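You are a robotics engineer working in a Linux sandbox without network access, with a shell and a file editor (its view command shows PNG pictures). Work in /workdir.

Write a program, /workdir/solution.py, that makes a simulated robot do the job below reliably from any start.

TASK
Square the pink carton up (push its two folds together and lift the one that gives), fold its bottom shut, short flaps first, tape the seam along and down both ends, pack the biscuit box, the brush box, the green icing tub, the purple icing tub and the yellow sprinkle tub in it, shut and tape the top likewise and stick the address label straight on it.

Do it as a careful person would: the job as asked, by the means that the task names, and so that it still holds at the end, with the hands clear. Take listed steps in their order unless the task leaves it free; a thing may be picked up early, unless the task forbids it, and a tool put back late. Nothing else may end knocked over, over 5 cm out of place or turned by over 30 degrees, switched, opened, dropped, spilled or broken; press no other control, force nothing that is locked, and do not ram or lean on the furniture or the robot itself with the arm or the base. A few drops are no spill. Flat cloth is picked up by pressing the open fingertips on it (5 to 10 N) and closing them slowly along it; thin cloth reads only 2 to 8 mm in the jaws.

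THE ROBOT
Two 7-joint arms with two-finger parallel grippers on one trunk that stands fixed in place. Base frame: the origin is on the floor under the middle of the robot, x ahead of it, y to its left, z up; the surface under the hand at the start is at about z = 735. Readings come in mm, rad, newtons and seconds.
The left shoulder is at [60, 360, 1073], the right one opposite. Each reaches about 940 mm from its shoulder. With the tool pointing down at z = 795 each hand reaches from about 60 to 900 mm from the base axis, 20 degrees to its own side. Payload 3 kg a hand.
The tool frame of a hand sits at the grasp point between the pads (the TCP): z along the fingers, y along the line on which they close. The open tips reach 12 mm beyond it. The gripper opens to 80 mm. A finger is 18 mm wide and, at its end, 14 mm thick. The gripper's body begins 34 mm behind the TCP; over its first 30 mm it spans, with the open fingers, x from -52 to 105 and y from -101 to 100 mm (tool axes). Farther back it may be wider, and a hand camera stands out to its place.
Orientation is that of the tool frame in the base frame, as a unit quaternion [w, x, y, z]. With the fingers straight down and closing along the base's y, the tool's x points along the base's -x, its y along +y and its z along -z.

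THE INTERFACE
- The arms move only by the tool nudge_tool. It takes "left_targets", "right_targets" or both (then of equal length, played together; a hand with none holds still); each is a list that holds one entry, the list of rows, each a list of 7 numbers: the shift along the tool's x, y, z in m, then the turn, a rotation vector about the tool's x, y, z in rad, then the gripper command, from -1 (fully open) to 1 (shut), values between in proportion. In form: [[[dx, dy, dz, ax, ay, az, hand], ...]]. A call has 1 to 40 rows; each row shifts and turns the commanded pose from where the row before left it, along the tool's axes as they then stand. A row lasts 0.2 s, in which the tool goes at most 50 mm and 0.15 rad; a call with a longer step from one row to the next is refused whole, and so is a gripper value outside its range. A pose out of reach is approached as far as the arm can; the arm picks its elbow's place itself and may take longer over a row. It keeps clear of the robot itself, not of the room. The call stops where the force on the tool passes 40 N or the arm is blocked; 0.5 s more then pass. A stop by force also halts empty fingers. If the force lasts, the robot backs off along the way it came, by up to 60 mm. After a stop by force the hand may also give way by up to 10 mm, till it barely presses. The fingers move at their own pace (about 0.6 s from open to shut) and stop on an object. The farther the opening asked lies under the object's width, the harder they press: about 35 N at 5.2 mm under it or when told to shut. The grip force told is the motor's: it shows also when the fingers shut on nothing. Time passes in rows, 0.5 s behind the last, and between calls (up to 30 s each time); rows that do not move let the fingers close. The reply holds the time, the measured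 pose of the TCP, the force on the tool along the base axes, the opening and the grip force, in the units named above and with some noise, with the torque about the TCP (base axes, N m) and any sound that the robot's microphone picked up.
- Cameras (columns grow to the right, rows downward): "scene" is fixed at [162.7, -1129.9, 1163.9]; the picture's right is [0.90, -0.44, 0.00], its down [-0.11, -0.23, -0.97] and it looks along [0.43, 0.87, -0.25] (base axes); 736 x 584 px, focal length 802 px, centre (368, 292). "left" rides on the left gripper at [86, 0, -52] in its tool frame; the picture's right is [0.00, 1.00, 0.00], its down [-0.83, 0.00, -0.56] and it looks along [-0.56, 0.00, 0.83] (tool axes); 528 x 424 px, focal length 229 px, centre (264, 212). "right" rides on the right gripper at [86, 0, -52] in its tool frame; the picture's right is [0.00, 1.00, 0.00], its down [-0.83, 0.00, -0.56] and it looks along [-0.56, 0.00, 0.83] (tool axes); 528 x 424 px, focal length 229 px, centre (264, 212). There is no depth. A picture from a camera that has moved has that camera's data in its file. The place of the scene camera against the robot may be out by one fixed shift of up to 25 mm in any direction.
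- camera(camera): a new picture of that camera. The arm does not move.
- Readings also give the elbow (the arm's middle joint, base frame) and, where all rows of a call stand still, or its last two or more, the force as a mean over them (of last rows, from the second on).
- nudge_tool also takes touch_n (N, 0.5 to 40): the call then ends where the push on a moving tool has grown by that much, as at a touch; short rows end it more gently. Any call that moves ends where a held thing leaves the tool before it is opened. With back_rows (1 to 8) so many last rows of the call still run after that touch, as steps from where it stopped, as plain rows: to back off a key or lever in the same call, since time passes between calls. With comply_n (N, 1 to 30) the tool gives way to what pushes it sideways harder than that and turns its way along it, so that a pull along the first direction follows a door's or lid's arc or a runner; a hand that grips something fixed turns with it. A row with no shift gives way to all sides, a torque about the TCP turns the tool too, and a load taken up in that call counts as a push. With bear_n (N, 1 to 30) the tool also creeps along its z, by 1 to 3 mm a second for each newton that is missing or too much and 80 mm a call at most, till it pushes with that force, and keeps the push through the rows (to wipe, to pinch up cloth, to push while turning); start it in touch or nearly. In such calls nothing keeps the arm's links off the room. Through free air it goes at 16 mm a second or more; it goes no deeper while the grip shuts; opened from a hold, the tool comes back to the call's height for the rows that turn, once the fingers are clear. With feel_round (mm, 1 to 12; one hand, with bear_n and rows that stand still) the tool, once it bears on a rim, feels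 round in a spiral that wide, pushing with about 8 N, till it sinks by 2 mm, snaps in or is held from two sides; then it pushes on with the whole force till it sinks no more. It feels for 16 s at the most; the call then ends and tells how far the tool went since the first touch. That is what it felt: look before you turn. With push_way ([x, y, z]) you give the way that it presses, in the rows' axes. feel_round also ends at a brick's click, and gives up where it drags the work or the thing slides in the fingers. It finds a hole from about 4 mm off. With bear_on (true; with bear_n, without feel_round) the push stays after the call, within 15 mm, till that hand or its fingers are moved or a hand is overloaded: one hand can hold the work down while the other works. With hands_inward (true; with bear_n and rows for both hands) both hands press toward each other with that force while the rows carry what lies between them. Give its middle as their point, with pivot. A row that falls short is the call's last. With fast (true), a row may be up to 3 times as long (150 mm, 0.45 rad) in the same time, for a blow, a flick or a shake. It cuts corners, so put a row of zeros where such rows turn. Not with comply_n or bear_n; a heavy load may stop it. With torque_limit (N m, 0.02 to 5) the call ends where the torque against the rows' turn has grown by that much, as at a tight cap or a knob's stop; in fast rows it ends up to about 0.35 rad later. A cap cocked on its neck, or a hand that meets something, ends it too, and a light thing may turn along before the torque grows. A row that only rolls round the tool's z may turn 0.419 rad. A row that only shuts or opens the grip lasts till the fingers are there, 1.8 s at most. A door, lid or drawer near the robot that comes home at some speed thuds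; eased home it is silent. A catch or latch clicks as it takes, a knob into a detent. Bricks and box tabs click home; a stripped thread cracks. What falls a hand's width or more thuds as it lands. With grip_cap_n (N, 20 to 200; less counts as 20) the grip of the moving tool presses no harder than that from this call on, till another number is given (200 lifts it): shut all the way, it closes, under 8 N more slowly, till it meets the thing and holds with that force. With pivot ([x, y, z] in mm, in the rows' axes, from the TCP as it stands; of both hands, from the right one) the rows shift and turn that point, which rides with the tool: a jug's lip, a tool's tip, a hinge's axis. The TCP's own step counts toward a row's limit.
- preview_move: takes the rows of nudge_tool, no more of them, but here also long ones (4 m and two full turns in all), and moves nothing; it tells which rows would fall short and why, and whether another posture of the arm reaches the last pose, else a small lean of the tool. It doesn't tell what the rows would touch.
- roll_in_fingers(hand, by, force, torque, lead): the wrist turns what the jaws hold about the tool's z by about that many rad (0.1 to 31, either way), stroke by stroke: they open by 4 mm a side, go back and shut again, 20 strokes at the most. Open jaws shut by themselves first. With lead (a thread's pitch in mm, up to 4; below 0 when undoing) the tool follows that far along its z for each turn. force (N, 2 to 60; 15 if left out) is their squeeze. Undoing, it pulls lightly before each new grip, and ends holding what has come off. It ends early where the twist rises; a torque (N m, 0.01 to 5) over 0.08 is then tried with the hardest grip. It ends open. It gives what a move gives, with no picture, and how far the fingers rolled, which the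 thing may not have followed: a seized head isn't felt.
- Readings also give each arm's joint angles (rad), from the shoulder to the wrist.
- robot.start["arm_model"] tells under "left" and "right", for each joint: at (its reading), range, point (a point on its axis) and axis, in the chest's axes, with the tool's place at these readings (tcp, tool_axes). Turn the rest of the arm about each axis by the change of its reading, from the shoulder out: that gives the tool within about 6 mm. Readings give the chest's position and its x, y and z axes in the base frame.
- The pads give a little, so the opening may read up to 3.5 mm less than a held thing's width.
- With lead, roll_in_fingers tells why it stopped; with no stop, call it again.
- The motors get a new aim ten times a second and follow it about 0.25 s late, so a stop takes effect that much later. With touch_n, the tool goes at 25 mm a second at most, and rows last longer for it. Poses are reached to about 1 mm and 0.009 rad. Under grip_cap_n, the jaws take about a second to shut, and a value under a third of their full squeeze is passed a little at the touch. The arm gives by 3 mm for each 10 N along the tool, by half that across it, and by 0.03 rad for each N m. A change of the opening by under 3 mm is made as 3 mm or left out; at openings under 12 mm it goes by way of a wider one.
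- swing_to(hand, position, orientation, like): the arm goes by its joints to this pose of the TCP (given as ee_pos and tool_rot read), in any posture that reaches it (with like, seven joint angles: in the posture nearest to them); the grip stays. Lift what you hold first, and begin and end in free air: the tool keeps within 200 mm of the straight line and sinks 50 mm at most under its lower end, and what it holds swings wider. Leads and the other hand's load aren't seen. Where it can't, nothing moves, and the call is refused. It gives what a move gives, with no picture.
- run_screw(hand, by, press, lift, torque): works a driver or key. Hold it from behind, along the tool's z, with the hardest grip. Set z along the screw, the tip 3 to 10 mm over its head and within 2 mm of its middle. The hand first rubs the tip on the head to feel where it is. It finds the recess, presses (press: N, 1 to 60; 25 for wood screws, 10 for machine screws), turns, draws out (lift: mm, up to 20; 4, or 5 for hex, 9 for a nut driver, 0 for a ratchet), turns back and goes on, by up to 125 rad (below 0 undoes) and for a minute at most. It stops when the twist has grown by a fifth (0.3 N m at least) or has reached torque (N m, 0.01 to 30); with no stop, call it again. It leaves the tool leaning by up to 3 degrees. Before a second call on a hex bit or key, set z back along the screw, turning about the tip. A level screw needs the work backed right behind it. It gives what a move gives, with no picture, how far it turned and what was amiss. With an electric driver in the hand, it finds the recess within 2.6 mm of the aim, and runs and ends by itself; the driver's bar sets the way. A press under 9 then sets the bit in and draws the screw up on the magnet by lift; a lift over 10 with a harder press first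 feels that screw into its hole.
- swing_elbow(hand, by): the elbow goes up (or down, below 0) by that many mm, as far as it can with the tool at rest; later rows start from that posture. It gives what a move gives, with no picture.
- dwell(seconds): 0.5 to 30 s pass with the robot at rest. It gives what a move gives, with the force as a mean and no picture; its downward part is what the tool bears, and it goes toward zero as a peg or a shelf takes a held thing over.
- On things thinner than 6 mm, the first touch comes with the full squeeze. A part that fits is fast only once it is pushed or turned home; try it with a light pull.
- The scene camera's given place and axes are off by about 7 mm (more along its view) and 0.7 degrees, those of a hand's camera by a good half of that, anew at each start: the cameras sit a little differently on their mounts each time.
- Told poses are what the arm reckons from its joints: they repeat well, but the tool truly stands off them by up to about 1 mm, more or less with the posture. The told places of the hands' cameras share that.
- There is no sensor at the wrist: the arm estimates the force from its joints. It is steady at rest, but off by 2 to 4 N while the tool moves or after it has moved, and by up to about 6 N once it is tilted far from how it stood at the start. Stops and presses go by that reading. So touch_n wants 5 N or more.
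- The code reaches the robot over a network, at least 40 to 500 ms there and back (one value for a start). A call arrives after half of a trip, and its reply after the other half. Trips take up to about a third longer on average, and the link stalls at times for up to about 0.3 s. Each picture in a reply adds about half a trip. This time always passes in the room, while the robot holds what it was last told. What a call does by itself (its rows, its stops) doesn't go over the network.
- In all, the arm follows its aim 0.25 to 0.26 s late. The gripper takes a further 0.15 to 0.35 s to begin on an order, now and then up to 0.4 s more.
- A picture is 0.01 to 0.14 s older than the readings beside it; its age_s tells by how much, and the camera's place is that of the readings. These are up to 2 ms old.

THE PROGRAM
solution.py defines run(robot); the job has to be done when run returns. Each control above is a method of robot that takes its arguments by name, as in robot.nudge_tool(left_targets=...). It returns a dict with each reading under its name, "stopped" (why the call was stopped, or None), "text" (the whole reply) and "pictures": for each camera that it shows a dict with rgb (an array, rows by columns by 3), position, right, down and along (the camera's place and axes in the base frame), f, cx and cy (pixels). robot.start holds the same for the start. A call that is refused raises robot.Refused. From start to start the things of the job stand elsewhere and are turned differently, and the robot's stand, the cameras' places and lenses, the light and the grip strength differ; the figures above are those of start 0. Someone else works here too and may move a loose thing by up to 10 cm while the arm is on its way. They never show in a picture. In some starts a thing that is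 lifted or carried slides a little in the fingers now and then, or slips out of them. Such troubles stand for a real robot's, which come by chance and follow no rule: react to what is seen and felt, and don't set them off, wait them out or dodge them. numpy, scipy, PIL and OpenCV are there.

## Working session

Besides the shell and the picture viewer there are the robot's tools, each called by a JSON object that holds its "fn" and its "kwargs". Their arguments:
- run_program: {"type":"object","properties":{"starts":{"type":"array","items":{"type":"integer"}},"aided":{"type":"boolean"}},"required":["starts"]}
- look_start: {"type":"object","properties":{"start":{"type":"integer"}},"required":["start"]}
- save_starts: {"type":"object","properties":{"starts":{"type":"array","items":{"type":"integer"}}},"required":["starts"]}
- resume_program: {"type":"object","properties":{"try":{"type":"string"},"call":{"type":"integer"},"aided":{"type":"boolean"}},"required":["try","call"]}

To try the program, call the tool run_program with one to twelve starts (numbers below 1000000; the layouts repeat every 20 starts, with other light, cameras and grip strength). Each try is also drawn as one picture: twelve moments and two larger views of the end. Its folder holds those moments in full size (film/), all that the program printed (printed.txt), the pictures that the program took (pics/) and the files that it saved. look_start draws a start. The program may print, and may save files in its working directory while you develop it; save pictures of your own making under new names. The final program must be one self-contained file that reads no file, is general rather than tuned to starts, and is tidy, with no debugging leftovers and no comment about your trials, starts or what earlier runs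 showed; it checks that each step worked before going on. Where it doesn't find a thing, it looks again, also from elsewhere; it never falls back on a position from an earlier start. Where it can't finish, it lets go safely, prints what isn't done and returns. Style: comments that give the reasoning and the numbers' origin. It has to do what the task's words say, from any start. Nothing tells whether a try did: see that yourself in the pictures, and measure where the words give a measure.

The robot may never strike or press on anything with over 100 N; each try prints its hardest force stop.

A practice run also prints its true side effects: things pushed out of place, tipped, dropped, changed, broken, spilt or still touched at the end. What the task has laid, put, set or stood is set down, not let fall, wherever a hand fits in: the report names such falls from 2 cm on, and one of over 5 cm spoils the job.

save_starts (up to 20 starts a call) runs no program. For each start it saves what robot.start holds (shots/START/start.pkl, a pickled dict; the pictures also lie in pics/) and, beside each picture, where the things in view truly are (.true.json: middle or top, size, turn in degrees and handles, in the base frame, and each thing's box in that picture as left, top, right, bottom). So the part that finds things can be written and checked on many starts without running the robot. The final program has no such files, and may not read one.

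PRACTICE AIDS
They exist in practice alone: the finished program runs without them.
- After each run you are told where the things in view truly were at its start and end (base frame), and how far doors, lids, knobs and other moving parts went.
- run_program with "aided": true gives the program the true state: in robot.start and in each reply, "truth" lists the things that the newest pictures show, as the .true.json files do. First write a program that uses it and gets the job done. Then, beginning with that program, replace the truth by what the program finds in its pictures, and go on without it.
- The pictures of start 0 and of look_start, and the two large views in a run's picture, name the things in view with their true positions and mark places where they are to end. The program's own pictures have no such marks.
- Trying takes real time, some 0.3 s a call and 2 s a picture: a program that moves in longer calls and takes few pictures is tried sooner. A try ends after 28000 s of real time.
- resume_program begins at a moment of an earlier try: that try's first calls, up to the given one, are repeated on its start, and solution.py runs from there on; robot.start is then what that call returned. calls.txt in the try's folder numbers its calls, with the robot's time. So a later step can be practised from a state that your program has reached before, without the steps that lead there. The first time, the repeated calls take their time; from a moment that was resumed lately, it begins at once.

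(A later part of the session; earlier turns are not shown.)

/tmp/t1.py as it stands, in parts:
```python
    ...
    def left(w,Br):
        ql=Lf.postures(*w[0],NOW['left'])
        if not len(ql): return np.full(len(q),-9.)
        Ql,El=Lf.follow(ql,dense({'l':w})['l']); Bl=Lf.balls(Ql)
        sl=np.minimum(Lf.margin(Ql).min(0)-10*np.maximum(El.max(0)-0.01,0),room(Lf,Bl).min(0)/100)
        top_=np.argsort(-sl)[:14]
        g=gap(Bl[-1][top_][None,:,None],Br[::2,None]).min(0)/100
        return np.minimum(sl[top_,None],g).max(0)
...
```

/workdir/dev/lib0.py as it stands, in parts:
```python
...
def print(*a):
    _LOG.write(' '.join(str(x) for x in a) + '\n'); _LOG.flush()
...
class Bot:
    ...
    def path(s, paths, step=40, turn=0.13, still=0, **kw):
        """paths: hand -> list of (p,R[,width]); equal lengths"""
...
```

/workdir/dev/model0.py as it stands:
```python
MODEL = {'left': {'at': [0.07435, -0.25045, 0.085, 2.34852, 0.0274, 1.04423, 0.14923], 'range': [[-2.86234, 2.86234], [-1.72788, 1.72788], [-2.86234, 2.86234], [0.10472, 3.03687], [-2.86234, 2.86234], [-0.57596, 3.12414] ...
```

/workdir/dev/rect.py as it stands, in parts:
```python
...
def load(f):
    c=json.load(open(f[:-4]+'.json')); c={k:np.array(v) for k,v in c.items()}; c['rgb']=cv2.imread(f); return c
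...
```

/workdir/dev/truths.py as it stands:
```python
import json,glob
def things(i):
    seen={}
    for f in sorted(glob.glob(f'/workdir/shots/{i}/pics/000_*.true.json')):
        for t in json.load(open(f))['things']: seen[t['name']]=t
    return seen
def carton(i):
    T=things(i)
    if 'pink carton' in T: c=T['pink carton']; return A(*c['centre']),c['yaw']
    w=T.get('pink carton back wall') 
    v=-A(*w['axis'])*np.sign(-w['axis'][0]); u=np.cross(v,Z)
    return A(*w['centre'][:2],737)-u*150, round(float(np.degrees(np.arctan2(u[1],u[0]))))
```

View /workdir/start0/pics/000_scene.png

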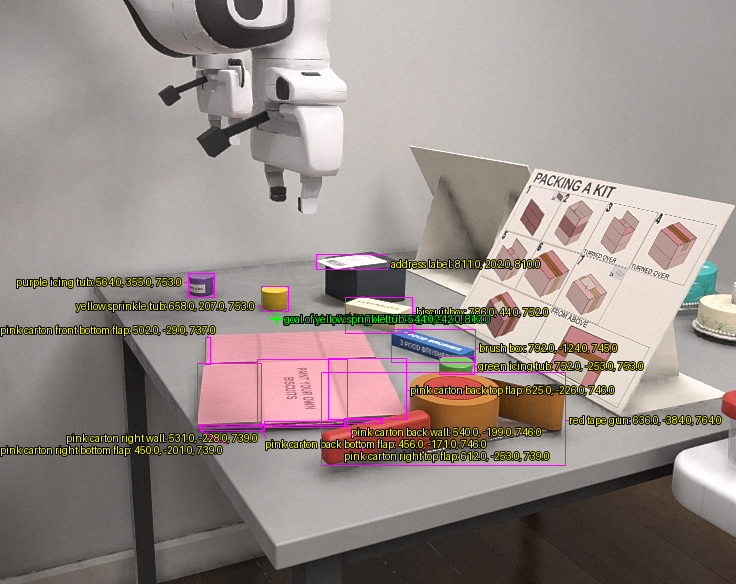

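```bash
cd /workdir; for r in 033 043 044; do echo == $r; cut -c1-230 runs/${r}_start4/log.txt | head -60; done
```

```text
== 033
box [453.9  -3.9 911.5] -104.0 90 bbf=87.1 bw=91.1 fbf=87.2 lbf=89.6 ltf=0.0 lw=88.9 rbf=104.4 rw=88.9
 t=199.2 L[475.8  82.6 928.1] F[-1.5 -0.3 20.9] w56.0 g0 | R[ 408.9 -176.  1062.8] F[ 1.5  0.6 -3.4] w21.8 g24
box [456.   -3.4 911.5] -103.0 90 bbf=90.3 bw=91.7 fbf=90.3 ftf=0.8 lbf=90.0 ltf=0.0 lw=88.3 rbf=103.9
   >> heard: rip
touch roller [ 430.2 -118.7  868.4] F [ 0.  -4.6 -2.2] tq [-0.69, 0.35, 0.18] w 22.4 h [ 35.8  -0.8 -16.2] ([382.0, 17.0, 861.0], -103.0, 90) [90.3, 90.3]
up roller [ 430.  -118.8  912.4] F [-2.5 -3.6 -3.8] tq [-0.41, 0.21, 0.17] w 22.4 h [ 35.7  -1.4 -16.6] ([382.0, 17.0, 861.0], -103.0, 90) [90.3, 90.3]
   >> heard: rip
corner roller [ 432.3 -110.7  924.8] F [ 1.2 -4.1 -0.8] tq [-0.29, 0.33, 0.29] w 22.1 h [ 36.5  -1.1 -16.5] ([382.0, 17.0, 861.0], -103.0, 90) [90.3, 90.3]
   >> heard: rip, rip, rip
mid roller [458.7   8.  927.1] F [-0.8 -3.4  3.7] tq [0.15, 0.04, 0.48] w 21.8 h [ 36.2   0.  -15.8] ([382.0, 17.0, 861.0], -103.0, 90) [90.6, 90.5]
ready left -0.00 [-0.11, -0.04, -0.01, 1.66, -0.0, 1.52, -0.13]
   >> heard: rip, rip, rip
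end roller [477.1  84.9 927.2] F [-2.3 -2.1  7.5] tq [-0.07, 0.24, 0.4] w 22.1 h [ 36.4  -0.5 -15.4] ([382.0, 17.0, 861.0], -103.0, 90) [90.6, 90.4]
   >> heard: rip
lean roller [478.1  89.9 925.3] F [ 1.4 -0.8  3.3] tq [-0.17, 0.26, 0.28] w 22.4 h [ 36.9  -1.6 -15.7] ([382.0, 17.0, 861.0], -103.0, 90) [90.5, 90.4]
ready left 0.34 [0.39, 0.46, 0.27, 1.53, 0.12, 1.42, -2.4]
 t=251.0 L[511.9 -27.6 928.4] F[-0.8  3.8 15.7] w80.1 g0 | R[ 508.1  218.  1070.4] F[-0.5 -1.3  2.3] w22.4 g23
held roller [479.5  89.2 925.4] F [-0.5 -1.3  2.3] tq [-0.44, 0.16, 0.42] w 22.4 h [ 37.   -0.8 -15.7] ([384.0, 16.0, 861.0], -103.0, 90) [90.5, 90.4]
25 roller [481.6 104.2 924. ] F [-0.2  0.9  2.9] tq [-0.57, 0.18, 0.3] w 22.4 h [ 36.9  -1.4 -15.4] ([384.0, 16.0, 861.0], -103.0, 90) [90.5, 90.4]
50 roller [481.8 108.4 922.4] F [2.1 3.1 2.7] tq [-0.17, 0.01, 0.25] w 22.4 h [ 36.8  -0.9 -16. ] ([384.0, 16.0, 861.0], -103.0, 90) [90.5, 90.4]
   >> heard: rip
70 roller [482.3 112.8 915.6] F [-0.7  1.1 -1.6] tq [0.87, 0.08, 0.58] w 22.1 h [ 37.2  -0.1 -15.1] ([384.0, 16.0, 861.0], -103.0, 90) [90.5, 90.4]
90 roller [482.5 111.  913.1] F [ 0.6  0.4 -2.9] tq [0.9, 0.13, 0.59] w 22.1 h [ 36.3   0.5 -15.4] ([384.0, 16.0, 861.0], -103.0, 90) [90.5, 90.4]
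-25 roller [482.5 110.3 892.4] F [ 1.9  2.8 -3. ] tq [0.85, 0.06, 0.25] w 22.4 h [ 37.4   0.7 -15. ] ([384.0, 16.0, 861.0], -103.0, 90) [90.5, 90.4]
-55 roller [483.4 110.1 862.1] F [ 0.3  2.  -2.4] tq [0.9, 0.14, 0.37] w 22.4 h [ 36.8   1.  -15. ] ([384.0, 16.0, 861.0], -103.0, 90) [90.5, 90.4]
46 roller [483.1 109.5 862. ] F [ 2.   0.8 -3.1] tq [0.73, 0.29, 0.05] w 22.4 h [ 37.    0.8 -15.4] ([384.0, 15.0, 861.0], -103.0, 90) [90.4, 90.4]
   >> heard: snap
42 roller [483.  109.2 862.4] F [ 1.   1.8 -5.9] tq [0.81, -0.12, 0.22] w 22.4 h [ 36.4   1.  -15.1] ([384.0, 15.0, 861.0], -103.0, 90) [90.4, 90.4]
38 roller [482.7 108.5 862.1] F [ 1.4  0.9 -2.1] tq [0.85, 0.0, 0.34] w 22.7 h [ 36.9   1.6 -15.3] ([384.0, 15.0, 861.0], -103.0, 90) [90.4, 90.3]
34 roller [483.1 110.2 863.6] F [ 2.   6.5 -0.2] tq [0.81, 0.08, 0.02] w 22.7 h [ 37.1   1.8 -14.7] ([384.0, 15.0, 861.0], -103.0, 90) [90.4, 90.3]
off roller [492.  145.6 862.2] F [ 1.1 -1.8 -4.3] tq [0.37, -0.06, 0.41] w 22.7 h [ 36.6   1.8 -14.1] ([384.0, 15.0, 861.0], -103.0, 90) [90.4, 90.3]
ready left -0.00 [-0.07, -0.04, -0.06, 1.66, -0.0, 1.52, -0.13]
ready left 0.19 [-0.1, 0.5, -0.1, 2.17, 1.23, 1.81, 0.42]
== 043
box [458.   -3.4 911.5] -103.0 90 bbf=90.5 btf=1.9 bw=91.7 fbf=90.4 lbf=92.1 lw=88.3 rbf=103.9 rw=88.3
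out [484.9 117.5 906.4] [ 0.  -0.9 -4.5] [0.39, 0.04, 0.37] 22.1 [-0.5  2.9 15.4]
   >> heard: rip
(109, -6) [482.5 108.8 903.2] [ 2.   3.5 -3.5] [0.85, 0.03, 0.16] 22.7 [-0.4  2.2 15.2]
(108, -12) [481.9 108.8 896.4] [ 3.   1.5 -3.6] [1.02, 0.05, 0.33] 22.7 [-0.5  2.1 15.3]
(106, -18) [481.9 106.6 891.7] [ 2.2  1.3 -2.9] [1.03, 0.06, 0.44] 23.0 [-0.4  1.9 15.3]
   >> heard: rip
(104, -24) [481.2 105.7 886. ] [ 1.4  0.8 -2.3] [1.12, 0.0, 0.66] 23.2 [-0.4  1.5 15.2]
(102, -30) [481.  103.9 879.6] [ 1.1  3.3 -2.9] [1.02, -0.07, 0.54] 23.5 [-0.2  1.3 15.2]
(100, -36) [480.5 101.3 874. ] [ 0.2  4.2 -1.6] [1.06, 0.01, 0.54] 24.1 [-0.4  1.4 15.2]
(98, -42) [480.3 100.1 868. ] [ 1.9  3.  -2.3] [1.1, 0.02, 0.46] 24.1 [-0.3  1.  15.1]
(96, -48) [479.7  98.3 861.8] [ 1.3  3.6 -2.3] [1.14, -0.05, 0.47] 24.4 [-0.5  0.7 15.2]
off roller [483.  115.9 867.5] F [ 1.2 -2.1 -2.9] tq [0.6, 0.14, 0.42] w 24.6 h [ 36.5   5.1 -13.4] ([384.0, 15.0, 861.0], -103.0, 90) [90.4, 90.3]
ready left 0.78 [0.21, 0.46, 0.11, 1.63, 0.28, 1.5, -2.87]
off roller [489.9 145.2 878. ] F [ 0.  -1.6 -4.2] tq [0.33, 0.08, 0.29] w 24.4 h [ 36.1   4.4 -13.4] ([386.0, 16.0, 861.0], -103.0, 90) [90.4, 90.3]
== 044
box [458.   -3.4 911.5] -103.0 90 bbf=90.5 btf=1.9 bw=91.7 fbf=90.4 lbf=92.1 lw=88.3 rbf=103.9 rw=88.3
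out [484.9 117.5 906.4] [ 0.  -0.9 -4.5] [0.39, 0.04, 0.37] 22.1 [-0.5  2.9 15.4]
   >> heard: rip, rip
down [480.7  98.6 861.6] [ 1.3  3.2 -4. ] [1.04, 0.02, 0.28] 24.4 [-0.5  1.6 15.5]
55 [482.  107.7 861.3] [-0.4 -0.8 -3.5] [0.47, 0.01, 0.32] 24.4 [-0.5  1.8 15.3]
48 [482.1 106.9 861.5] [ 0.1 -2.4 -5.4] [0.36, -0.02, 0.38] 24.4 [-0.5  1.9 15.2]
44 [481.  107.7 861.9] [ 0.7 -1.2 -5. ] [0.33, 0.09, 0.14] 24.4 [-0.3  1.9 15.2]
40 [480.8 108.3 861.7] [ 0.2 -1.8 -4.6] [0.43, 0.03, 0.35] 24.1 [-0.3  1.7 15.2]
36 [481.8 109.4 861.9] [ 0.4  1.3 -2.4] [0.54, -0.04, 0.44] 23.8 [-0.3  1.4 15.2]
32 [482.3 112.4 862.6] [2.9 3.5 0.4] [0.85, -0.04, 0.51] 23.8 [-0.5  1.  15.1]
28 [483.5 115.  864.1] [2.2 6.7 3. ] [0.88, -0.13, 0.28] 23.8 [-0.4  0.7 15. ]
off roller [485.5 125.9 860.9] F [ 0.1 -1.9 -3.4] tq [0.38, -0.05, 0.44] w 23.0 h [ 34.8   2.4 -14. ] ([384.0, 15.0, 861.0], -103.0, 90) [90.3, 90.3]
   >> left hand out of reach, approached as far as the arm can: row 5 (row 5: the arm would meet the other arm; short by 13.0 mm and 0.0 rad)
ready left 0.74 [0.18, 0.47, 0.15, 1.63, 0.26, 1.5, -2.85]
off roller [491.4 147.  876.6] F [-0.1 -2.7 -4.3] tq [0.46, 0.01, 0.34] w 23.0 h [ 35.5   2.2 -14.2] ([386.0, 17.0, 861.0], -103.0, 90) [90.3, 90.3]
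0 [490.6 146.2 912.5] [ 1.1 -1.8 -4.4] [0.41, 0.07, 0.18] 23.0 [ 0.  -1.  -1.8]
1 [490.8 145.6 942.7] [ 0.6 -1.1 -4.8] [0.16, 0.03, 0.2] 23.0 [ 0.1 -1.1 -1.9]
   >> right hand out of reach, approached as far as the arm can: row 4 (row 4: the arm would meet the other arm; short by 5.0 mm and 0.017 rad)
2 [491.1 145.8 952.2] [ 0.6 -2.2 -3.4] [0.39, 0.06, 0.44] 23.0 [-0.5 -1.  -1.4]
   >> right hand out of reach, approached as far as the arm can: row 1 (row 1: the arm would meet the other arm; short by 5.0 mm and 0.017 rad)
3 [491.  145.8 952.1] [ 0.6 -2.3 -3.4] [0.39, 0.06, 0.45] 23.0 [-0.5 -1.  -1.5]
   >> right hand out of reach, approached as far as the arm can: row 1 (row 1: the arm would meet the other arm; short by 5.0 mm and 0.017 rad)
4 [491.1 145.8 952.1] [ 0.6 -2.3 -3.5] [0.4, 0.06, 0.45] 23.0 [-0.6 -1.  -1.4]
```

```bash
cd /workdir; cut -c1-200 runs/045_start4/log.txt | tail -50; tail -30 runs/045_start4/calls.txt | cut -c1-150; ls runs/045_start4
```

```text
 t=128.1 L[429.5  88.2 988.5] F[-0.5 -0.6 -0.8] w49.6 g0 | R[ 466.7 -170.2  988.6] F[ 1.5 -2.3  1.2] w50.1 g0
 t=133.4 L[441.   16.6 924.5] F[ 2.4 -2.4  5.6] w49.3 g0 | R[456.5 -98.1 924.5] F[-0.1  1.4  4.1] w50.1 g0
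box [447.7 -40.8 911.5] -79.0 90 bbf=-45.0 bw=92.6 fbf=-45.1 lbf=89.2 ltf=0.0 lw=87.4 rbf=89.3 rw=87.4
 t=137.1 L[436.8  37.8 887.5] F[-1. -8.  6.] w49.6 g0 | R[ 460.2 -118.1  887.4] F[2.2 7.8 9. ] w50.1 g0
box [447.7 -41.1 911.5] -79.0 90 bbf=-65.0 bw=92.9 lbf=153.9 ltf=0.0 lw=87.1 rbf=151.3 rtf=-0.0 rw=87.1
 t=150.6 L[ 439.9   17.5 1041.5] F[-0.8  1.2 -0.7] w49.6 g0 | R[ 456.6 -100.2 1042.7] F[ 1.1 -0.8  0.9] w50.1 g0
box [448.  -41.4 911.5] -81.0 90 bbf=-45.0 bw=92.6 fbf=-45.1 lbf=101.5 ltf=0.0 lw=87.4 rbf=101.9 rw=87.4
ready left 0.68 [0.06, -0.4, 0.11, 2.36, 0.05, 1.18, 0.15]
ready right 0.68 [0.13, -0.4, 0.06, 2.36, 0.02, 1.18, 0.17]
box [448.  -41.4 911.5] -81.0 90 bbf=-45.0 bw=92.6 fbf=-45.1 lbf=101.5 lw=87.4 rbf=101.9 rtf=-0.0 rw=87.4
ready left 0.10 [-0.58, 0.89, 1.53, 1.69, -0.9, 1.47, -1.92]
ready right 0.10 [1.25, -0.76, -0.42, 2.69, -0.31, 1.18, 0.9]
box [448.  -41.4 911.5] -81.0 90 bbf=-45.0 bw=92.6 fbf=-45.1 ftf=0.7 lbf=101.5 lw=87.4 rbf=101.9 rw=87.4
 t=167.6 L[599.9 -18.1 964. ] F[0.8 2.  0.7] w79.5 g0 | R[296.2 -65.8 964.2] F[ 0.5 -0.7 -0.7] w80.1 g0
 t=172.3 L[523.1 -29.7 978.7] F[ 2.2 -0.6 -0.2] w79.5 g0 | R[372.4 -52.8 979.4] F[ 0.7 -2.5 -0.3] w80.1 g0
box [449.  -41.4 911.5] -81.0 90 bbf=13.3 bw=92.6 fbf=10.2 ftf=0.0 lbf=93.3 lw=87.4 rbf=91.8 rw=87.4
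 t=174.6 L[505.9 -32.3 965.1] F[2.5 1.4 1.8] w79.8 g0 | R[389.7 -49.9 965.3] F[-1.5 -1.6  3.9] w80.1 g0
box [449.  -41.4 911.5] -81.0 90 bbf=36.9 bw=92.6 fbf=34.8 ftf=0.0 lbf=93.3 lw=87.4 rbf=91.8 rw=87.4
 t=178.0 L[493.5 -35.4 931.2] F[3.7 0.9 9.7] w79.5 g0 | R[402.7 -47.4 931. ] F[-2.1 -2.9  8.4] w79.8 g0
box [448.  -41.4 911.5] -81.0 90 bbf=82.5 bw=92.6 fbf=83.9 ftf=0.3 lbf=93.1 lw=87.4 rbf=91.8 rw=87.4
 t=190.8 L[ 500.1  -33.1 1071.6] F[-0.1  1.2 -2.2] w79.5 g0 | R[ 395.9  -50.3 1072. ] F[1.2 0.9 1.5] w80.1 g0
box [448.  -42.4 911.5] -81.0 90 bbf=46.5 bw=92.6 fbf=47.6 ftf=0.6 lbf=93.1 lw=87.4 rbf=91.5 rw=87.4
ready left 0.68 [0.06, -0.4, 0.11, 2.36, 0.05, 1.18, 0.15]
ready right 0.68 [0.27, -0.4, -0.07, 2.36, -0.03, 1.18, 0.22]
ready right 0.24 [-0.47, -0.44, 0.49, 2.76, 0.63, 0.44, -0.66]
gripped t=207.3 L[ 480.   279.8 1120. ] F[-0.2  0.2 -1.5] w79.5 g0 | R[ 493.1 -375.7  764.6] F[-0.6 -0.2  2.3] w22.1 g24
box [448.  -42.4 911.5] -81.0 90 bbf=46.5 fbf=47.6 lbf=93.1 lw=87.4 rbf=91.5 rtf=-0.0 rw=87.4
ready left 0.46 [0.45, -0.17, 0.26, 2.17, 0.05, 1.13, -0.73]
 t=226.5 L[434.3  43.3 929.1] F[-0.9 -0.4  8.8] w55.7 g0 | R[ 493.5 -375.3 1014. ] F[-0.6 -2.3 -3. ] w22.1 g24
refused right it found no way there; nothing moved
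refused right it found no way there; nothing moved
ready right -0.20 [0.38, -0.67, -0.26, 2.67, -2.11, 0.09, -1.16]
box [447.  -41.4 911.5] -81.0 90 bbf=89.4 bw=92.6 fbf=89.8 lbf=93.0 ltf=0.0 lw=87.4 rbf=91.3
pre [ 465.4 -166.9  869.7] [-0.7 -0.8 -3.7] [0.14, 0.03, 0.32] 21.8 L [-2.1 -1.1  8.5]
touch [ 463.3 -158.9  868.9] [ 1.  -4.2 -3.4] [-0.5, -0.1, 0.35] 22.1 L [-2.  -1.2  9.3]
up [ 463.6 -154.6  912.2] [ 2.8 -3.6 -4.9] [-0.33, 0.09, 0.27] 22.1 L [-2.   0.   9.8]
corner [ 463.5 -149.5  924.3] [ 0.7 -3.2 -4.1] [-0.46, -0.04, 0.16] 22.1 L [-2.1  0.4 11.5]
   >> heard: rip
mid [446.7 -40.8 923.8] [ 0.6 -8.7 -0.7] [-1.4, 0.05, 0.47] 33.3 L [-1.   4.8 24.1]
ready left 0.10 [-0.05, -0.12, -0.06, 1.88, -0.01, 1.39, -0.11]
end [429.9  61.1 922.3] [ 0.8 -1.1 -2.1] [0.15, 0.19, 0.4] 21.8 L [ 1.5 -0.4 -2.4]
box [446.  176.3 911.5] -94.0 90 bbf=52.9 bw=92.6 fbf=52.7 lbf=92.9 lw=87.4 rbf=91.3 rw=87.4
   >> heard: snap
   >> stopped in row 29 (left hand): the arm was blocked (arm near the other arm); the commanded pose is now the measured one
lean [431.4  50.5 922.8] [ 0.2 -2.5 -4.5] [0.48, -0.07, 0.55] 21.8 L [ 0.6  1.7 -0.3]
box [446.  176.3 911.5] -94.0 90 bbf=52.9 bw=92.6 fbf=52.7 lbf=92.9 lw=87.4 rbf=91.3 rw=87.4
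ready left 0.49 [0.18, 0.1, 0.09, 2.02, 0.25, 1.3, -2.5]
 t=284.1 L[505.3 173.6 927.8] F[-2.1  0.5 21. ] w80.1 g1 | R[ 408.9  191.  1057.4] F[ 0.8  0.2 -3.8] w22.1 g23
box [451.  175.3 911.5] -94.0 90 bbf=90.3 bw=92.6 fbf=52.6 lbf=92.9 lw=87.4 rbf=91.3 rw=87.4
   >> right hand out of reach, approached as far as the arm can: row 7 (row 7: the arm is stretched; short by 4.0 mm and 0.0 rad)
93 212.2 s camera
94 213.2 s nudge_tool
95 215.3 s swing_to
96 216.7 s nudge_tool
97 220.8 s nudge_tool
98 224.7 s nudge_tool
99 226.5 s nudge_tool
100 232.2 s swing_to
101 232.4 s camera
102 234.7 s nudge_tool
103 236.4 s nudge_tool
104 239.1 s nudge_tool
105 243.3 s nudge_tool
106 246.6 s nudge_tool
107 253.3 s nudge_tool
108 255.5 s nudge_tool
109 257.6 s nudge_tool
110 261.2 s swing_to
111 267.1 s nudge_tool
112 267.3 s camera
113 273.6 s nudge_tool
114 273.8 s camera
115 275.1 s nudge_tool
116 279.2 s swing_to
117 281.2 s nudge_tool
118 284.1 s nudge_tool
119 284.2 s camera
120 293.0 s nudge_tool
121 301.7 s nudge_tool
122 303.8 s nudge_tool
calls.txt
film
film.png
joints.jsonl
log.txt
pics
printed.txt
solution.py
```

```bash
cd /workdir; python3 - <<'E'
import pickle
s=pickle.load(open('shots/4/start.pkl','rb'))
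print([ (k,type(v).__name__) for k,v in s.items()])
print(s['text'])
print({k:(v if k!='rgb' else v.shape) for k,v in s['pictures']['left'].items()})
E
cat runs/033_start4/printed.txt | head -20; python3 - <<'E'
import sys; sys.path.insert(0,'/workdir/dev')
import numpy as np
exec(open('/workdir/dev/truths.py').read())
A=lambda *v: np.array(v,float); Z=A(0,0,1)
import pickle
for i in range(20):
    T=things(i); s=pickle.load(open(f'/workdir/shots/{i}/start.pkl','rb'))
    c,y=carton(i)
    print(i,c,y,{n.split()[0][:3]:(int(t['centre'][0]),int(t['centre'][1]),int(t['centre'][2]),int(t['yaw'])) for n,t in T.items() if not n.startswith('pink')}, s['chest position'] if 'chest position' in s else '')
E
```

```text
[('stopped', 'NoneType'), ('text', 'str'), ('t', 'float'), ('left_ee_pos', 'list'), ('left_tool_rot', 'list'), ('left_contact_force', 'list'), ('left_torque', 'list'), ('left_grip_width', 'float'), ('left_grip_force', 'float'), ('left_joint angles', 'list'), ('left_elbow', 'list'), ('right_ee_pos', 'list'), ('right_tool_rot', 'list'), ('right_contact_force', 'list'), ('right_torque', 'list'), ('right_grip_width', 'float'), ('right_grip_force', 'float'), ('right_joint angles', 'list'), ('right_elbow', 'list'), ('chest position', 'list'), ('chest axes', 'list'), ('pictures', 'dict'), ('arm_model', 'dict')]
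t: 0.0
left_ee_pos: [516.2, 284.5, 1070.3]
left_tool_rot: [-0.001, -0.003, 1.0, -0.001]
left_contact_force: [0.0, 0.0, 0.0]
left_torque: [0.0, 0.0, 0.0]
left_grip_width: 80.1
left_grip_force: 0.1
left_joint angles: [0.075, -0.251, 0.086, 2.349, 0.028, 1.044, 0.148]
left_elbow: [61.1, 353.1, 1400.2]
right_ee_pos: [588.2, -121.1, 984.9]
right_tool_rot: [0.0, 0.0, 1.0, 0.0]
right_contact_force: [0.0, 0.0, 0.0]
right_torque: [0.0, 0.0, 0.0]
right_grip_width: 80.1
right_grip_force: 0.0
right_joint angles: [0.358, 0.188, 0.07, 2.058, -0.017, 0.894, 0.436]
right_elbow: [190.1, -306.3, 1367.9]
chest position: [-0.2, 0.1, 1073.0]
chest axes: [[1.0, 0.0004, 0.0], [-0.0004, 1.0, 0.0], [0.0, 0.0, 1.0]]
{'position': array([ 430.3,  284. , 1121.9]), 'right': array([-0.0073,  1.    , -0.001 ]), 'down': array([0.8276, 0.0066, 0.5612]), 'along': array([ 0.5612,  0.0033, -0.8277]), 'f': 229.4, 'cx': 264.0, 'cy': 212.0, 'age_s': 0.048, 'rgb': (424, 528, 3)}
0 [586. -56. 737.] -108.0 {'bis': (786, 44, 752, -62), 'bru': (792, -124, 745, -71), 'gre': (752, -253, 753, -94), 'pur': (564, 355, 753, -59), 'yel': (658, 207, 753, 125), 'add': (811, 202, 810, -84), 'red': (636, -384, 764, 3)} [-0.1, -0.1, 1073.1]
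1 [438.  55. 737.] -83.0 {'bis': (682, 77, 752, 6), 'bru': (627, 212, 745, 7), 'gre': (692, -3, 753, 65), 'pur': (405, 297, 753, -7), 'yel': (390, 446, 753, 109), 'add': (575, 345, 810, -108), 'lab': (600, 337, 772, -108), 'red': (519, -265, 764, 13)} [0.0, -0.1, 1072.9]
2 [515. 115. 737.] -90.0 {'bis': (782, 221, 752, -108), 'bru': (704, -9, 745, -72), 'gre': (723, -145, 753, 170), 'pur': (518, 286, 753, -159), 'yel': (407, 414, 753, -58), 'add': (630, 345, 810, -90), 'lab': (656, 345, 772, -90), 'red': (554, -286, 764, 10)} [0.0, 0.0, 1072.9]
3 [574.   46.5 737. ] -108 {'bis': (783, 119, 752, 71), 'bru': (743, -155, 745, -101), 'gre': (659, -251, 753, -113), 'pur': (682, 390, 753, -175), 'yel': (530, 249, 753, 26), 'add': (728, 268, 810, -99), 'red': (611, -379, 764, 4)} [0.1, 0.1, 1073.1]
4 [505.  48. 737.] -88.0 {'bis': (765, 119, 752, -30), 'bru': (735, -85, 745, -105), 'gre': (747, -213, 753, -69), 'pur': (537, 416, 753, -84), 'yel': (409, 281, 753, -60), 'add': (744, 262, 810, -62), 'red': (541, -348, 764, 9)} [-0.2, 0.1, 1073.0]
5 [582.  13. 737.] -93.0 {'bis': (791, 118, 752, 52), 'bru': (781, -79, 745, -85), 'gre': (745, -205, 753, -90), 'pur': (542, 406, 753, -15), 'yel': (443, 236, 753, -104), 'add': (642, 274, 810, -82), 'lab': (668, 278, 772, -82), 'red': (594, -317, 764, 4)} [0.0, 0.1, 1073.0]
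6 [400.  35. 737.] -95.0 {'bis': (680, 30, 752, -112), 'bru': (573, -107, 745, 69), 'gre': (527, -233, 753, -3), 'pur': (413, 226, 753, -148), 'yel': (327, 216, 753, -175), 'add': (560, 237, 810, -67), 'car': (808, -269, 868, -80), 'lab': (584, 248, 772, -67)} [0.0, 0.0, 1073.0]
7 [511. -37. 737.] -99.0 {'bis': (737, 85, 752, -171), 'bru': (689, -72, 745, -107), 'gre': (684, -264, 753, -84), 'pur': (487, 361, 753, 73), 'yel': (449, 212, 753, 30), 'add': (636, 270, 810, -117), 'red': (531, -378, 764, 3), 'lab': (659, 258, 772, -117)} [0.1, 0.1, 1073.0]
8 [482.  47. 737.] -64.0 {'bis': (813, 81, 752, 113), 'bru': (711, 24, 745, -96), 'gre': (657, -261, 753, -125), 'pur': (635, 215, 753, 71), 'yel': (439, 226, 753, 100), 'add': (726, 233, 810, -98), 'red': (562, -398, 764, 9), 'car': (882, -215, 868, -94)} [-0.1, 0.1, 1073.0]
9 [492.  -9. 737.] -101.0 {'bis': (481, 167, 752, 172), 'bru': (648, -118, 745, -92), 'gre': (659, -236, 753, -72), 'pur': (345, 348, 753, 124), 'yel': (465, 302, 753, -63), 'add': (590, 284, 810, -53), 'car': (839, -273, 868, -100), 'lab': (611, 299, 772, -53)} [-0.0, -0.1, 1073.0]
10 [496.   6. 737.] -77.0 {'bis': (721, 78, 752, 157), 'bru': (739, -78, 745, -86), 'gre': (715, -246, 753, -58), 'pur': (460, 202, 753, -175), 'yel': (556, 318, 753, 103), 'add': (662, 273, 810, -82)} [0.1, -0.0, 1073.1]
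11 [644.  20. 737.] -98.0 {'bis': (847, 70, 752, -22), 'bru': (799, -85, 745, -105), 'gre': (801, -210, 753, -62), 'pur': (530, 242, 753, 12), 'yel': (503, 333, 753, 116), 'add': (695, 291, 810, -97), 'red': (638, -387, 764, 6)} [0.0, 0.1, 1072.9]
12 [548.  70. 737.] -80.0 {'bis': (745, 45, 752, -90), 'bru': (736, -158, 745, -98), 'gre': (635, -241, 753, -98), 'pur': (547, 243, 753, 167), 'yel': (845, 29, 753, 88), 'add': (770, 215, 810, -86)} [0.1, -0.0, 1072.9]
13 [526. -19. 737.] -106.0 {'bis': (769, 68, 752, 90), 'bru': (716, -93, 745, -103), 'gre': (666, -256, 753, -68), 'pur': (544, 392, 753, -146), 'yel': (416, 156, 753, 120), 'add': (711, 234, 810, -64), 'lab': (734, 245, 772, -64)} [-0.1, -0.0, 1073.1]
14 [415.  15. 737.] -90.0 {'bis': (661, 51, 752, 150), 'bru': (590, -120, 745, -90), 'gre': (623, -237, 753, -70), 'pur': (318, 321, 753, -89), 'yel': (319, 161, 753, 170), 'add': (530, 245, 810, -90), 'car': (769, -245, 868, -90), 'lab': (556, 245, 772, -90), 'red': (454, -386, 764, 10)} [-0.0, 0.1, 1073.0]
15 [465.  27. 737.] -71.0 {'bis': (791, 139, 752, -87), 'bru': (687, -148, 745, -91), 'gre': (700, 18, 753, -162), 'pur': (416, 316, 753, 66), 'yel': (632, 316, 753, 151), 'add': (619, 203, 810, -93), 'lab': (645, 201, 772, -93)} [-0.1, 0.1, 1073.1]
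16 [503.  76. 737.] -100.0 {'bis': (702, 145, 752, 80), 'bru': (689, -49, 745, -99), 'gre': (655, -196, 753, -29), 'pur': (492, 252, 753, 63), 'yel': (506, 416, 753, -74), 'add': (665, 294, 810, -102)} [-0.1, 0.0, 1073.1]
17 [644.  42. 737.] -99.0 {'bis': (807, 80, 752, -101), 'bru': (803, -70, 745, -102), 'gre': (792, -231, 753, -81), 'pur': (619, 228, 753, 41), 'yel': (535, 241, 753, 32), 'add': (748, 240, 810, -72), 'lab': (773, 248, 772, -72), 'red': (677, -358, 764, 8)} [0.0, -0.2, 1073.0]
18 [507. -26. 737.] -92.0 {'bis': (736, 146, 752, 76), 'bru': (713, -104, 745, -96), 'gre': (726, -247, 753, -1), 'pur': (403, 214, 753, -36), 'yel': (437, 345, 753, -63), 'add': (551, 240, 810, -113), 'red': (560, -368, 764, 6), 'lab': (575, 230, 772, -113)} [0.1, -0.0, 1073.0]
19 [490.  55. 737.] -81.0 {'bis': (749, 93, 752, 101), 'bru': (660, 215, 745, 176), 'gre': (748, -41, 753, 87), 'pur': (399, 284, 753, -175), 'yel': (519, 215, 753, -54), 'add': (601, 339, 810, -76), 'lab': (626, 346, 772, -76)} [-0.0, 0.1, 1073.1]
```

```bash
mkdir -p /workdir/src; cd /workdir/src; cat > a_base.py <<'E'
import re
from collections import Counter

import cv2
import numpy as np
from scipy.spatial.transform import Rotation

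X, Y, Z = np.eye(3)
DOWN = np.diag([-1.0, 1.0, -1.0])      # tool axes with the fingers straight down
HANDS = ('left', 'right')


class Trouble(Exception):
    """A step has not gone as meant; whoever catches this looks again before going on."""


# ---------------------------------------------------------------- geometry
# Lengths are mm and angles degrees. A pose is (position, matrix of axes); a way is a list of poses.

def vec(*v):
    return np.array(v, float)


def unit(v):
    return np.asarray(v, float) / np.linalg.norm(v)


def sind(a):
    return np.sin(np.radians(a))


def cosd(a):
    return np.cos(np.radians(a))


def heading(v):
    return np.degrees(np.arctan2(v[1], v[0]))


def wrap(angle, period=360):
    return (angle + period / 2) % period - period / 2


def rot(axis, angle):
    return Rotation.from_rotvec(unit(axis) * np.radians(angle)).as_matrix()


def frame(z, x):
    """Axes with this z, and with their x as near to the given one as can be."""
    z = unit(z)
    x = unit(x - z * np.dot(x, z))
    return np.column_stack([x, np.cross(z, x), z])


def shifted(pose, by):
    return pose[0] + by, pose[1]


def steps_between(a, b, step, turn):
    """How many steps of at most `step` mm and `turn` rad lead from one pose to the other."""
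    angle = Rotation.from_matrix(a[1].T @ b[1]).magnitude()
    return int(max(1, np.ceil(max(np.linalg.norm(b[0] - a[0]) / step, angle / turn) - 1e-6)))


def between(a, b, n):
    spin = Rotation.from_matrix(a[1].T @ b[1]).as_rotvec()
    return [(a[0] + (b[0] - a[0]) * k, a[1] @ Rotation.from_rotvec(spin * k).as_matrix())
            for k in np.arange(1, n + 1) / n]


def filled(ways, step, turn):
    """The hands' ways (of equal length) with poses put in between, still in step with each other."""
    out = {hand: [way[0]] for hand, way in ways.items()}
    for k in range(1, len(next(iter(ways.values())))):
        n = max(steps_between(way[k - 1], way[k], step, turn) for way in ways.values())
        for hand, way in ways.items():
            out[hand] += between(way[k - 1], way[k], n)
    return out


def part(ways, start, stop=None):
    return {hand: way[start:stop] for hand, way in ways.items()}


def paired(moments):
    """A list of (left pose, right pose) as the two hands' ways."""
    return {hand: [m[i] for m in moments] for i, hand in enumerate(HANDS)}

E
cat > b_arm.py <<'E'

# ---------------------------------------------------------------- the arms

class Arm:
    """One arm's kinematics from robot.start['arm_model'], for many postures at once."""

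    # Balls (x, y, z, radius; tool axes) that wrap the gripper's body, its camera and the wrist.
    HAND = np.array([[0, y, -66, 33] for y in (-72, -36, 0, 36, 72)] + [[0, y, -110, 28] for y in (-62, 62)]
                    + [[86, 0, -52, 20], [55, 0, -78, 12], [-36, 0, -66, 18]]
                    + [[0, 0, -115, 44], [0, 0, -160, 46], [0, 0, -207, 52], [0, 0, -240, 46]], float)
    LINK_RADII = vec(65, 70, 60, 58, 36, 50, 55)       # upper arm, elbow, then along the forearm

    def __init__(self, model, chest, side):
        self.side = side
        self.zero, self.limits = np.array(model['at']), np.array(model['range'])
        self.points, self.axes = np.array(model['point']) + chest, np.array([unit(a) for a in model['axis']])
        self.tcp, self.tool = np.array(model['tcp']) + chest, np.array(model['tool_axes']).T
        self.cross = np.array([np.cross(np.eye(3), a) for a in self.axes])
        self.load = np.zeros((0, 4))                   # balls round what the hand holds

    def forward(self, q):
        d = (q - self.zero)[:, :, None, None]
        turns = np.eye(3) + np.sin(d) * self.cross + (1 - np.cos(d)) * (self.cross @ self.cross)
        R, t = np.tile(np.eye(3), (len(q), 1, 1)), np.zeros((len(q), 3))
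        points, axes = np.empty((len(q), 7, 3)), np.empty((len(q), 7, 3))
        for i in range(7):
            points[:, i], axes[:, i] = R @ self.points[i] + t, R @ self.axes[i]
            R = R @ turns[:, i]
            t = points[:, i] - R @ self.points[i]
        return R @ self.tcp + t, R @ self.tool, points, axes

    def inverse(self, pose, q, rounds=3):
        """Damped least-motion steps toward the pose, as the robot takes them; also the error left."""
        for k in range(rounds + 1):
            p, R, points, axes = self.forward(q)
            e = np.hstack([(pose[0] - p) / 300, Rotation.from_matrix(pose[1] @ R.transpose(0, 2, 1)).as_rotvec()])
            error = np.abs(e).max(1)
            if k == rounds or error.max() < 2e-3:
                return q, error
            J = np.concatenate([np.cross(axes, p[:, None] - points) / 300, axes], 2)
            dq = (J @ np.linalg.solve(J.transpose(0, 2, 1) @ J + 1e-3 * np.eye(6), e[..., None]))[..., 0]
            q = np.clip(q + dq * np.minimum(1, 0.4 / (np.abs(dq).max(1, keepdims=True) + 1e-9)), *self.limits.T)

    def postures(self, pose, now):
        """Distinct postures that reach the pose, from seeds near the present one and spread widely."""
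        rng = np.random.default_rng(0)
        q = rng.uniform([-1.0, -0.6, -1.0, 1.2, -2.3, -0.3, -3.4], [1.4, 1.0, 1.0, 2.8, 2.3, 2.8, 1.9], (90, 7))
        q[0], q[1:20] = now, now + rng.normal(0, 0.3, (19, 7))
        q, error = self.inverse(pose, np.clip(q, *self.limits.T), 40)
        kept = []
        for one in q[error < 3e-3]:
            if all(np.abs(one - other).max() > 0.12 for other in kept):
                kept.append(one)
        return np.array(kept).reshape(-1, 7)

    def follow(self, q, way):
        track = []
        for pose in way:
            q, error = self.inverse(pose, q)
            track.append((q, error))
        return map(np.array, zip(*track))

    def balls(self, q):
        """Balls (x, y, z, radius) round the links (the first 7), the gripper (the next 10), the wrist and the load."""
        p, R, points, axes = self.forward(q.reshape(-1, 7))
        elbow, wrist, beam = points[:, 3], points[:, 4], -self.side * 80 * axes[:, 5]
        forearm = 384 * np.sign(np.sum(axes[:, 4] * (wrist - elbow), 1, keepdims=True)) * axes[:, 4]
        links = np.stack([(points[:, 1] + 2 * points[:, 2]) / 3, elbow, wrist - 0.8 * forearm, wrist - 0.55 * forearm,
                          wrist - 0.28 * forearm + beam, wrist + beam, wrist], 1)
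        carried = np.vstack([self.HAND, self.load])
        middles = np.concatenate([links, p[:, None] + carried[:, :3] @ R.transpose(0, 2, 1)], 1)
        radii = np.broadcast_to(np.r_[self.LINK_RADII, carried[:, 3]][:, None], (*middles.shape[:2], 1))
        return np.concatenate([middles, radii], 2).reshape(*q.shape[:-1], -1, 4)


def gap_between(a, b):
    """Least gap between two arms' balls. Gripper against gripper is left out: those are placed on purpose."""
    a, b = a[..., :, None, :], b[..., None, :, :]
    gaps = np.linalg.norm(a[..., :3] - b[..., :3], axis=-1) - a[..., 3] - b[..., 3]
    gaps[..., 7:17, 7:17] = np.inf
    return gaps.min((-1, -2))


def gap_to_room(balls):
    """Least gap to the wall on the left, to the trunk and, for the links, to what stands on the table."""
    x, y, z, r = np.moveaxis(balls, -1, 0)
    gaps = np.minimum(535 - y, np.hypot(x + 20, y) - 150) - r
    gaps[..., :7] = np.minimum(gaps, z - r - 830)[..., :7]
    return gaps.min(-1)


def plan(arms, now, ways, stay=(), alone=False):
    """Postures to begin the ways in, best first, as (score, {hand: joint angles}).

    The robot keeps its posture along rows, so the start has to suit the whole way. The score is the
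    least of: room to the joints' limits in rad, gaps in 100 mm, and a penalty for poses out of reach.
    Hands in `stay` keep the posture they have; with `alone` the other arm will be out of the way.
    """
    ways, found = filled(ways, 40, 0.15), {}
    for hand, arm in arms.items():
        if hand not in ways:
            found[hand] = now[hand][None], np.ones(1), np.zeros(1), arm.balls(now[hand][None])[None]
            continue
        q = now[hand][None] if hand in stay else arm.postures(ways[hand][0], now[hand])
        if not len(q):
            return []
        track, error = arm.follow(q, ways[hand])
        balls = arm.balls(track)
        room = np.minimum(track - arm.limits[:, 0], arm.limits[:, 1] - track).min((0, 2))
        score = np.min([room - 10 * np.maximum(error.max(0) - 0.01, 0), gap_to_room(balls).min(0) / 100,
                        (balls[:, :, 1, 2].min(0) - 1050) / 300], 0)
        # A short swing, a smooth track and an upright elbow are liked.
        cost = (0.02 * np.linalg.norm(q - now[hand], axis=1) + 0.03 * np.abs(track[:, :, [0, 2]]).mean((0, 2))
                + 0.1 * np.abs(np.diff(track, axis=0, append=track[-1:])).max((0, 2)))
        best = np.argsort(cost - np.minimum(score, 0.35))[:12]
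        found[hand] = q[best], score[best], cost[best], balls[::2, best]
    (ql, sl, cl, bl), (qr, sr, cr, br) = found['left'], found['right']
    score = np.minimum(sl[:, None], sr)
    if not alone:
        score = np.minimum(score, gap_between(bl[:, :, None], br[:, None]).min(0) / 100)
    merit = np.minimum(score, 0.3) + (0.3 * np.minimum(sl, 0.35) - cl)[:, None] + 0.3 * np.minimum(sr, 0.35) - cr
    order = zip(*np.unravel_index(np.argsort(-merit, axis=None), merit.shape))
    return [(score[i, j], {'left': ql[i], 'right': qr[j]}) for i, j in order]


class Bot:
    """The robot, moved by poses in the base frame."""

    HOME = {'left': (vec(480, 300, 1140), DOWN), 'right': (vec(480, -300, 1140), DOWN)}

    def __init__(self, robot):
        self.robot, self.reading, self.heard = robot, dict(robot.start), Counter()
        chest = np.array(robot.start['chest position'])
        self.arms = {hand: Arm(robot.start['arm_model'][hand], chest, side) for hand, side in zip(HANDS, (1, -1))}
        self.aim = {hand: self.pose(hand) for hand in HANDS}
        self.opening = {hand: 0 if self.get(hand, 'grip_force') > 5 else min(self.get(hand, 'grip_width'), 80)
                        for hand in HANDS}

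    def get(self, hand, what):
        return np.array(self.reading[f'{hand}_{what}'], float)

    def pose(self, hand):
        w, x, y, z = self.get(hand, 'tool_rot')
        return self.get(hand, 'ee_pos'), Rotation.from_quat([x, y, z, w]).as_matrix()

    def call(self, control, **arguments):
        try:
            reply = getattr(self.robot, control)(**arguments)
        except self.robot.Refused as refusal:
            raise Trouble(f'{control} refused: {refusal}')
        self.reading.update(reply)
        for sounds in re.findall(r'heard: (.*)', reply['text']):
            self.heard.update(sounds.split(', '))
        return reply

    def go(self, ways, step=40, turn=0.13, still=0, jaws=None, **options):
        """Follows the ways by rows of at most `step` mm and `turn` rad, then rests for `still` rows.

        Returns True where a touch that was asked for ended the move; any other stop is a Trouble.
        """
        ways = filled({hand: [self.aim[hand], *way] for hand, way in ways.items()}, step, turn)
        rows = {}
        for hand, way in ways.items():
            way += way[-1:] * still
            if jaws is not None:
                self.opening[hand] = jaws
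            rows[hand] = [[*map(float, R.T @ (q - p) / 1000), *map(float, Rotation.from_matrix(R.T @ Q).as_rotvec()),
                           float(1 - self.opening[hand] / 40)] for (p, R), (q, Q) in zip(way, way[1:])]
        for i in range(0, len(rows[hand]), 40):
            reply = self.call('nudge_tool', **{f'{hand}_targets': [rows[hand][i:i + 40]] for hand in ways}, **options)
            if reply['stopped'] or 'out of reach' in reply['text']:
                self.aim.update({hand: self.pose(hand) for hand in ways})
                if reply['stopped'] and 'touch_n' in options:
                    return True
                raise Trouble(reply['stopped'] or 'a pose was out of reach')
        self.aim.update({hand: way[-1] for hand, way in ways.items()})
        return False

    def move(self, hand, *way, **how):
        return self.go({hand: way}, **how)

    def shift(self, hand, by, **how):
        return self.move(hand, shifted(self.aim[hand], by), **how)

    def jaws(self, hand, opening, still=4, **options):
        self.move(hand, self.aim[hand], jaws=opening, still=still, **options)

    def dwell(self, seconds):
        self.call('dwell', seconds=seconds)

    def options(self, ways, **how):
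        return plan(self.arms, {hand: self.get(hand, 'joint angles') for hand in HANDS}, ways, **how)

    def ready(self, ways, jaws=None, stay=(), alone=False):
        """Swings to the first poses of the ways, in postures that suit the whole of them."""
        options = self.options(ways, stay=stay, alone=alone)
        movers = [hand for hand in ways if hand not in stay]
        if jaws is not None and any(self.opening[hand] != jaws for hand in movers):
            self.go({hand: [self.aim[hand]] for hand in movers}, jaws=jaws)
        for hand in movers:
            for score, posture in options[:20]:
                if self.swing(hand, ways[hand][0], posture[hand]):
                    break
            else:
                raise Trouble(f'the {hand} arm finds no way to its place')
            debug('ready', hand, f'{score:.2f}', np.round(posture[hand], 2).tolist())
            options = [o for o in options if np.array_equal(o[1][hand], posture[hand])]

    def swing(self, hand, pose, posture):
        x, y, z, w = map(float, Rotation.from_matrix(pose[1]).as_quat())
        try:
            reply = self.call('swing_to', hand=hand, position=pose[0].tolist(), orientation=[w, x, y, z],
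                              like=posture.tolist())
        except Trouble:
            return False
        self.aim[hand] = self.pose(hand)
        if reply['stopped']:
            raise Trouble(reply['stopped'])
        return True

    def home(self, *hands):
        for hand in hands or HANDS:
            if np.linalg.norm(self.aim[hand][0] - self.HOME[hand][0]) > 5:
                self.ready({hand: [self.HOME[hand]]})

E
cat > z_dev.py <<'E'

# ---- development only
import json
exec(open('/workdir/dev/model0.py').read()) if False else None
np.set_printoptions(precision=1, suppress=True, linewidth=200)
_LOG = open('log.txt', 'w')
def debug(*a):
    _LOG.write(' '.join(str(x) for x in a) + '\n'); _LOG.flush()
print = debug
_call, _init = Bot.call, Bot.__init__
def _dev_init(self, robot):
    if 'arm_model' not in robot.start: robot.start['arm_model'] = MODEL
    robot.start.setdefault('chest position', [0, 0, 1073.0])
    _init(self, robot); self.truth = {t['name']: t for t in robot.start.get('truth') or []}; self.n = 0
def _dev_call(self, control, **kw):
    try: rep = _call(self, control, **kw)
    except Trouble as e:
        debug('   >>', e); raise
    self.n += 1
    for t in rep.get('truth') or []: self.truth[t['name']] = t
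    for l in rep['text'].split('\n'):
        if not any(l.startswith(k) for k in ('t:', 'left_', 'right_', 'chest', 'left joints', 'right joints', 'taken', 'hardest press', 'stops so far')): debug('   >>', l[:300])
    return rep
Bot.call, Bot.__init__ = _dev_call, _dev_init
def st(b, tag=''):
    f = lambda h: f"{h[0].upper()}{b.get(h,'ee_pos')} F{b.get(h,'contact_force')} w{b.get(h,'grip_width')} g{b.get(h,'grip_force'):.0f}"
    debug(f"{tag} #{b.n} t={b.reading['t']} {f('left')} | {f('right')}")
def peek(b, *cams):
    b.truth = {}
    for c in cams or ('scene',): b.call('camera', camera=c)
    return b.truth
def flaps(T):
    return ' '.join(f"{''.join(w[0] for w in n.split()[2:])}={t['now']:.1f}" for n, t in sorted(T.items()) if 'now' in t and n.startswith('pink'))
E
cat ../dev/model0.py >> z_dev.py; sed -i '/^exec(open/d' z_dev.py
cat > ../dev/b.sh <<'E'
#!/bin/bash
# b.sh experiment [eyes]
cd /workdir; cat src/a_base.py src/b_arm.py src/c_things.py src/${2:-d_truth}.py src/[e-y]_*.py src/z_dev.py dev/$1.py > solution.py; python3 -m pyflakes solution.py 2>/dev/null | grep undefined; python3 -m py_compile solution.py
E
python3 -m pyflakes --version
```

```text
python3.13: No module named pyflakes
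```

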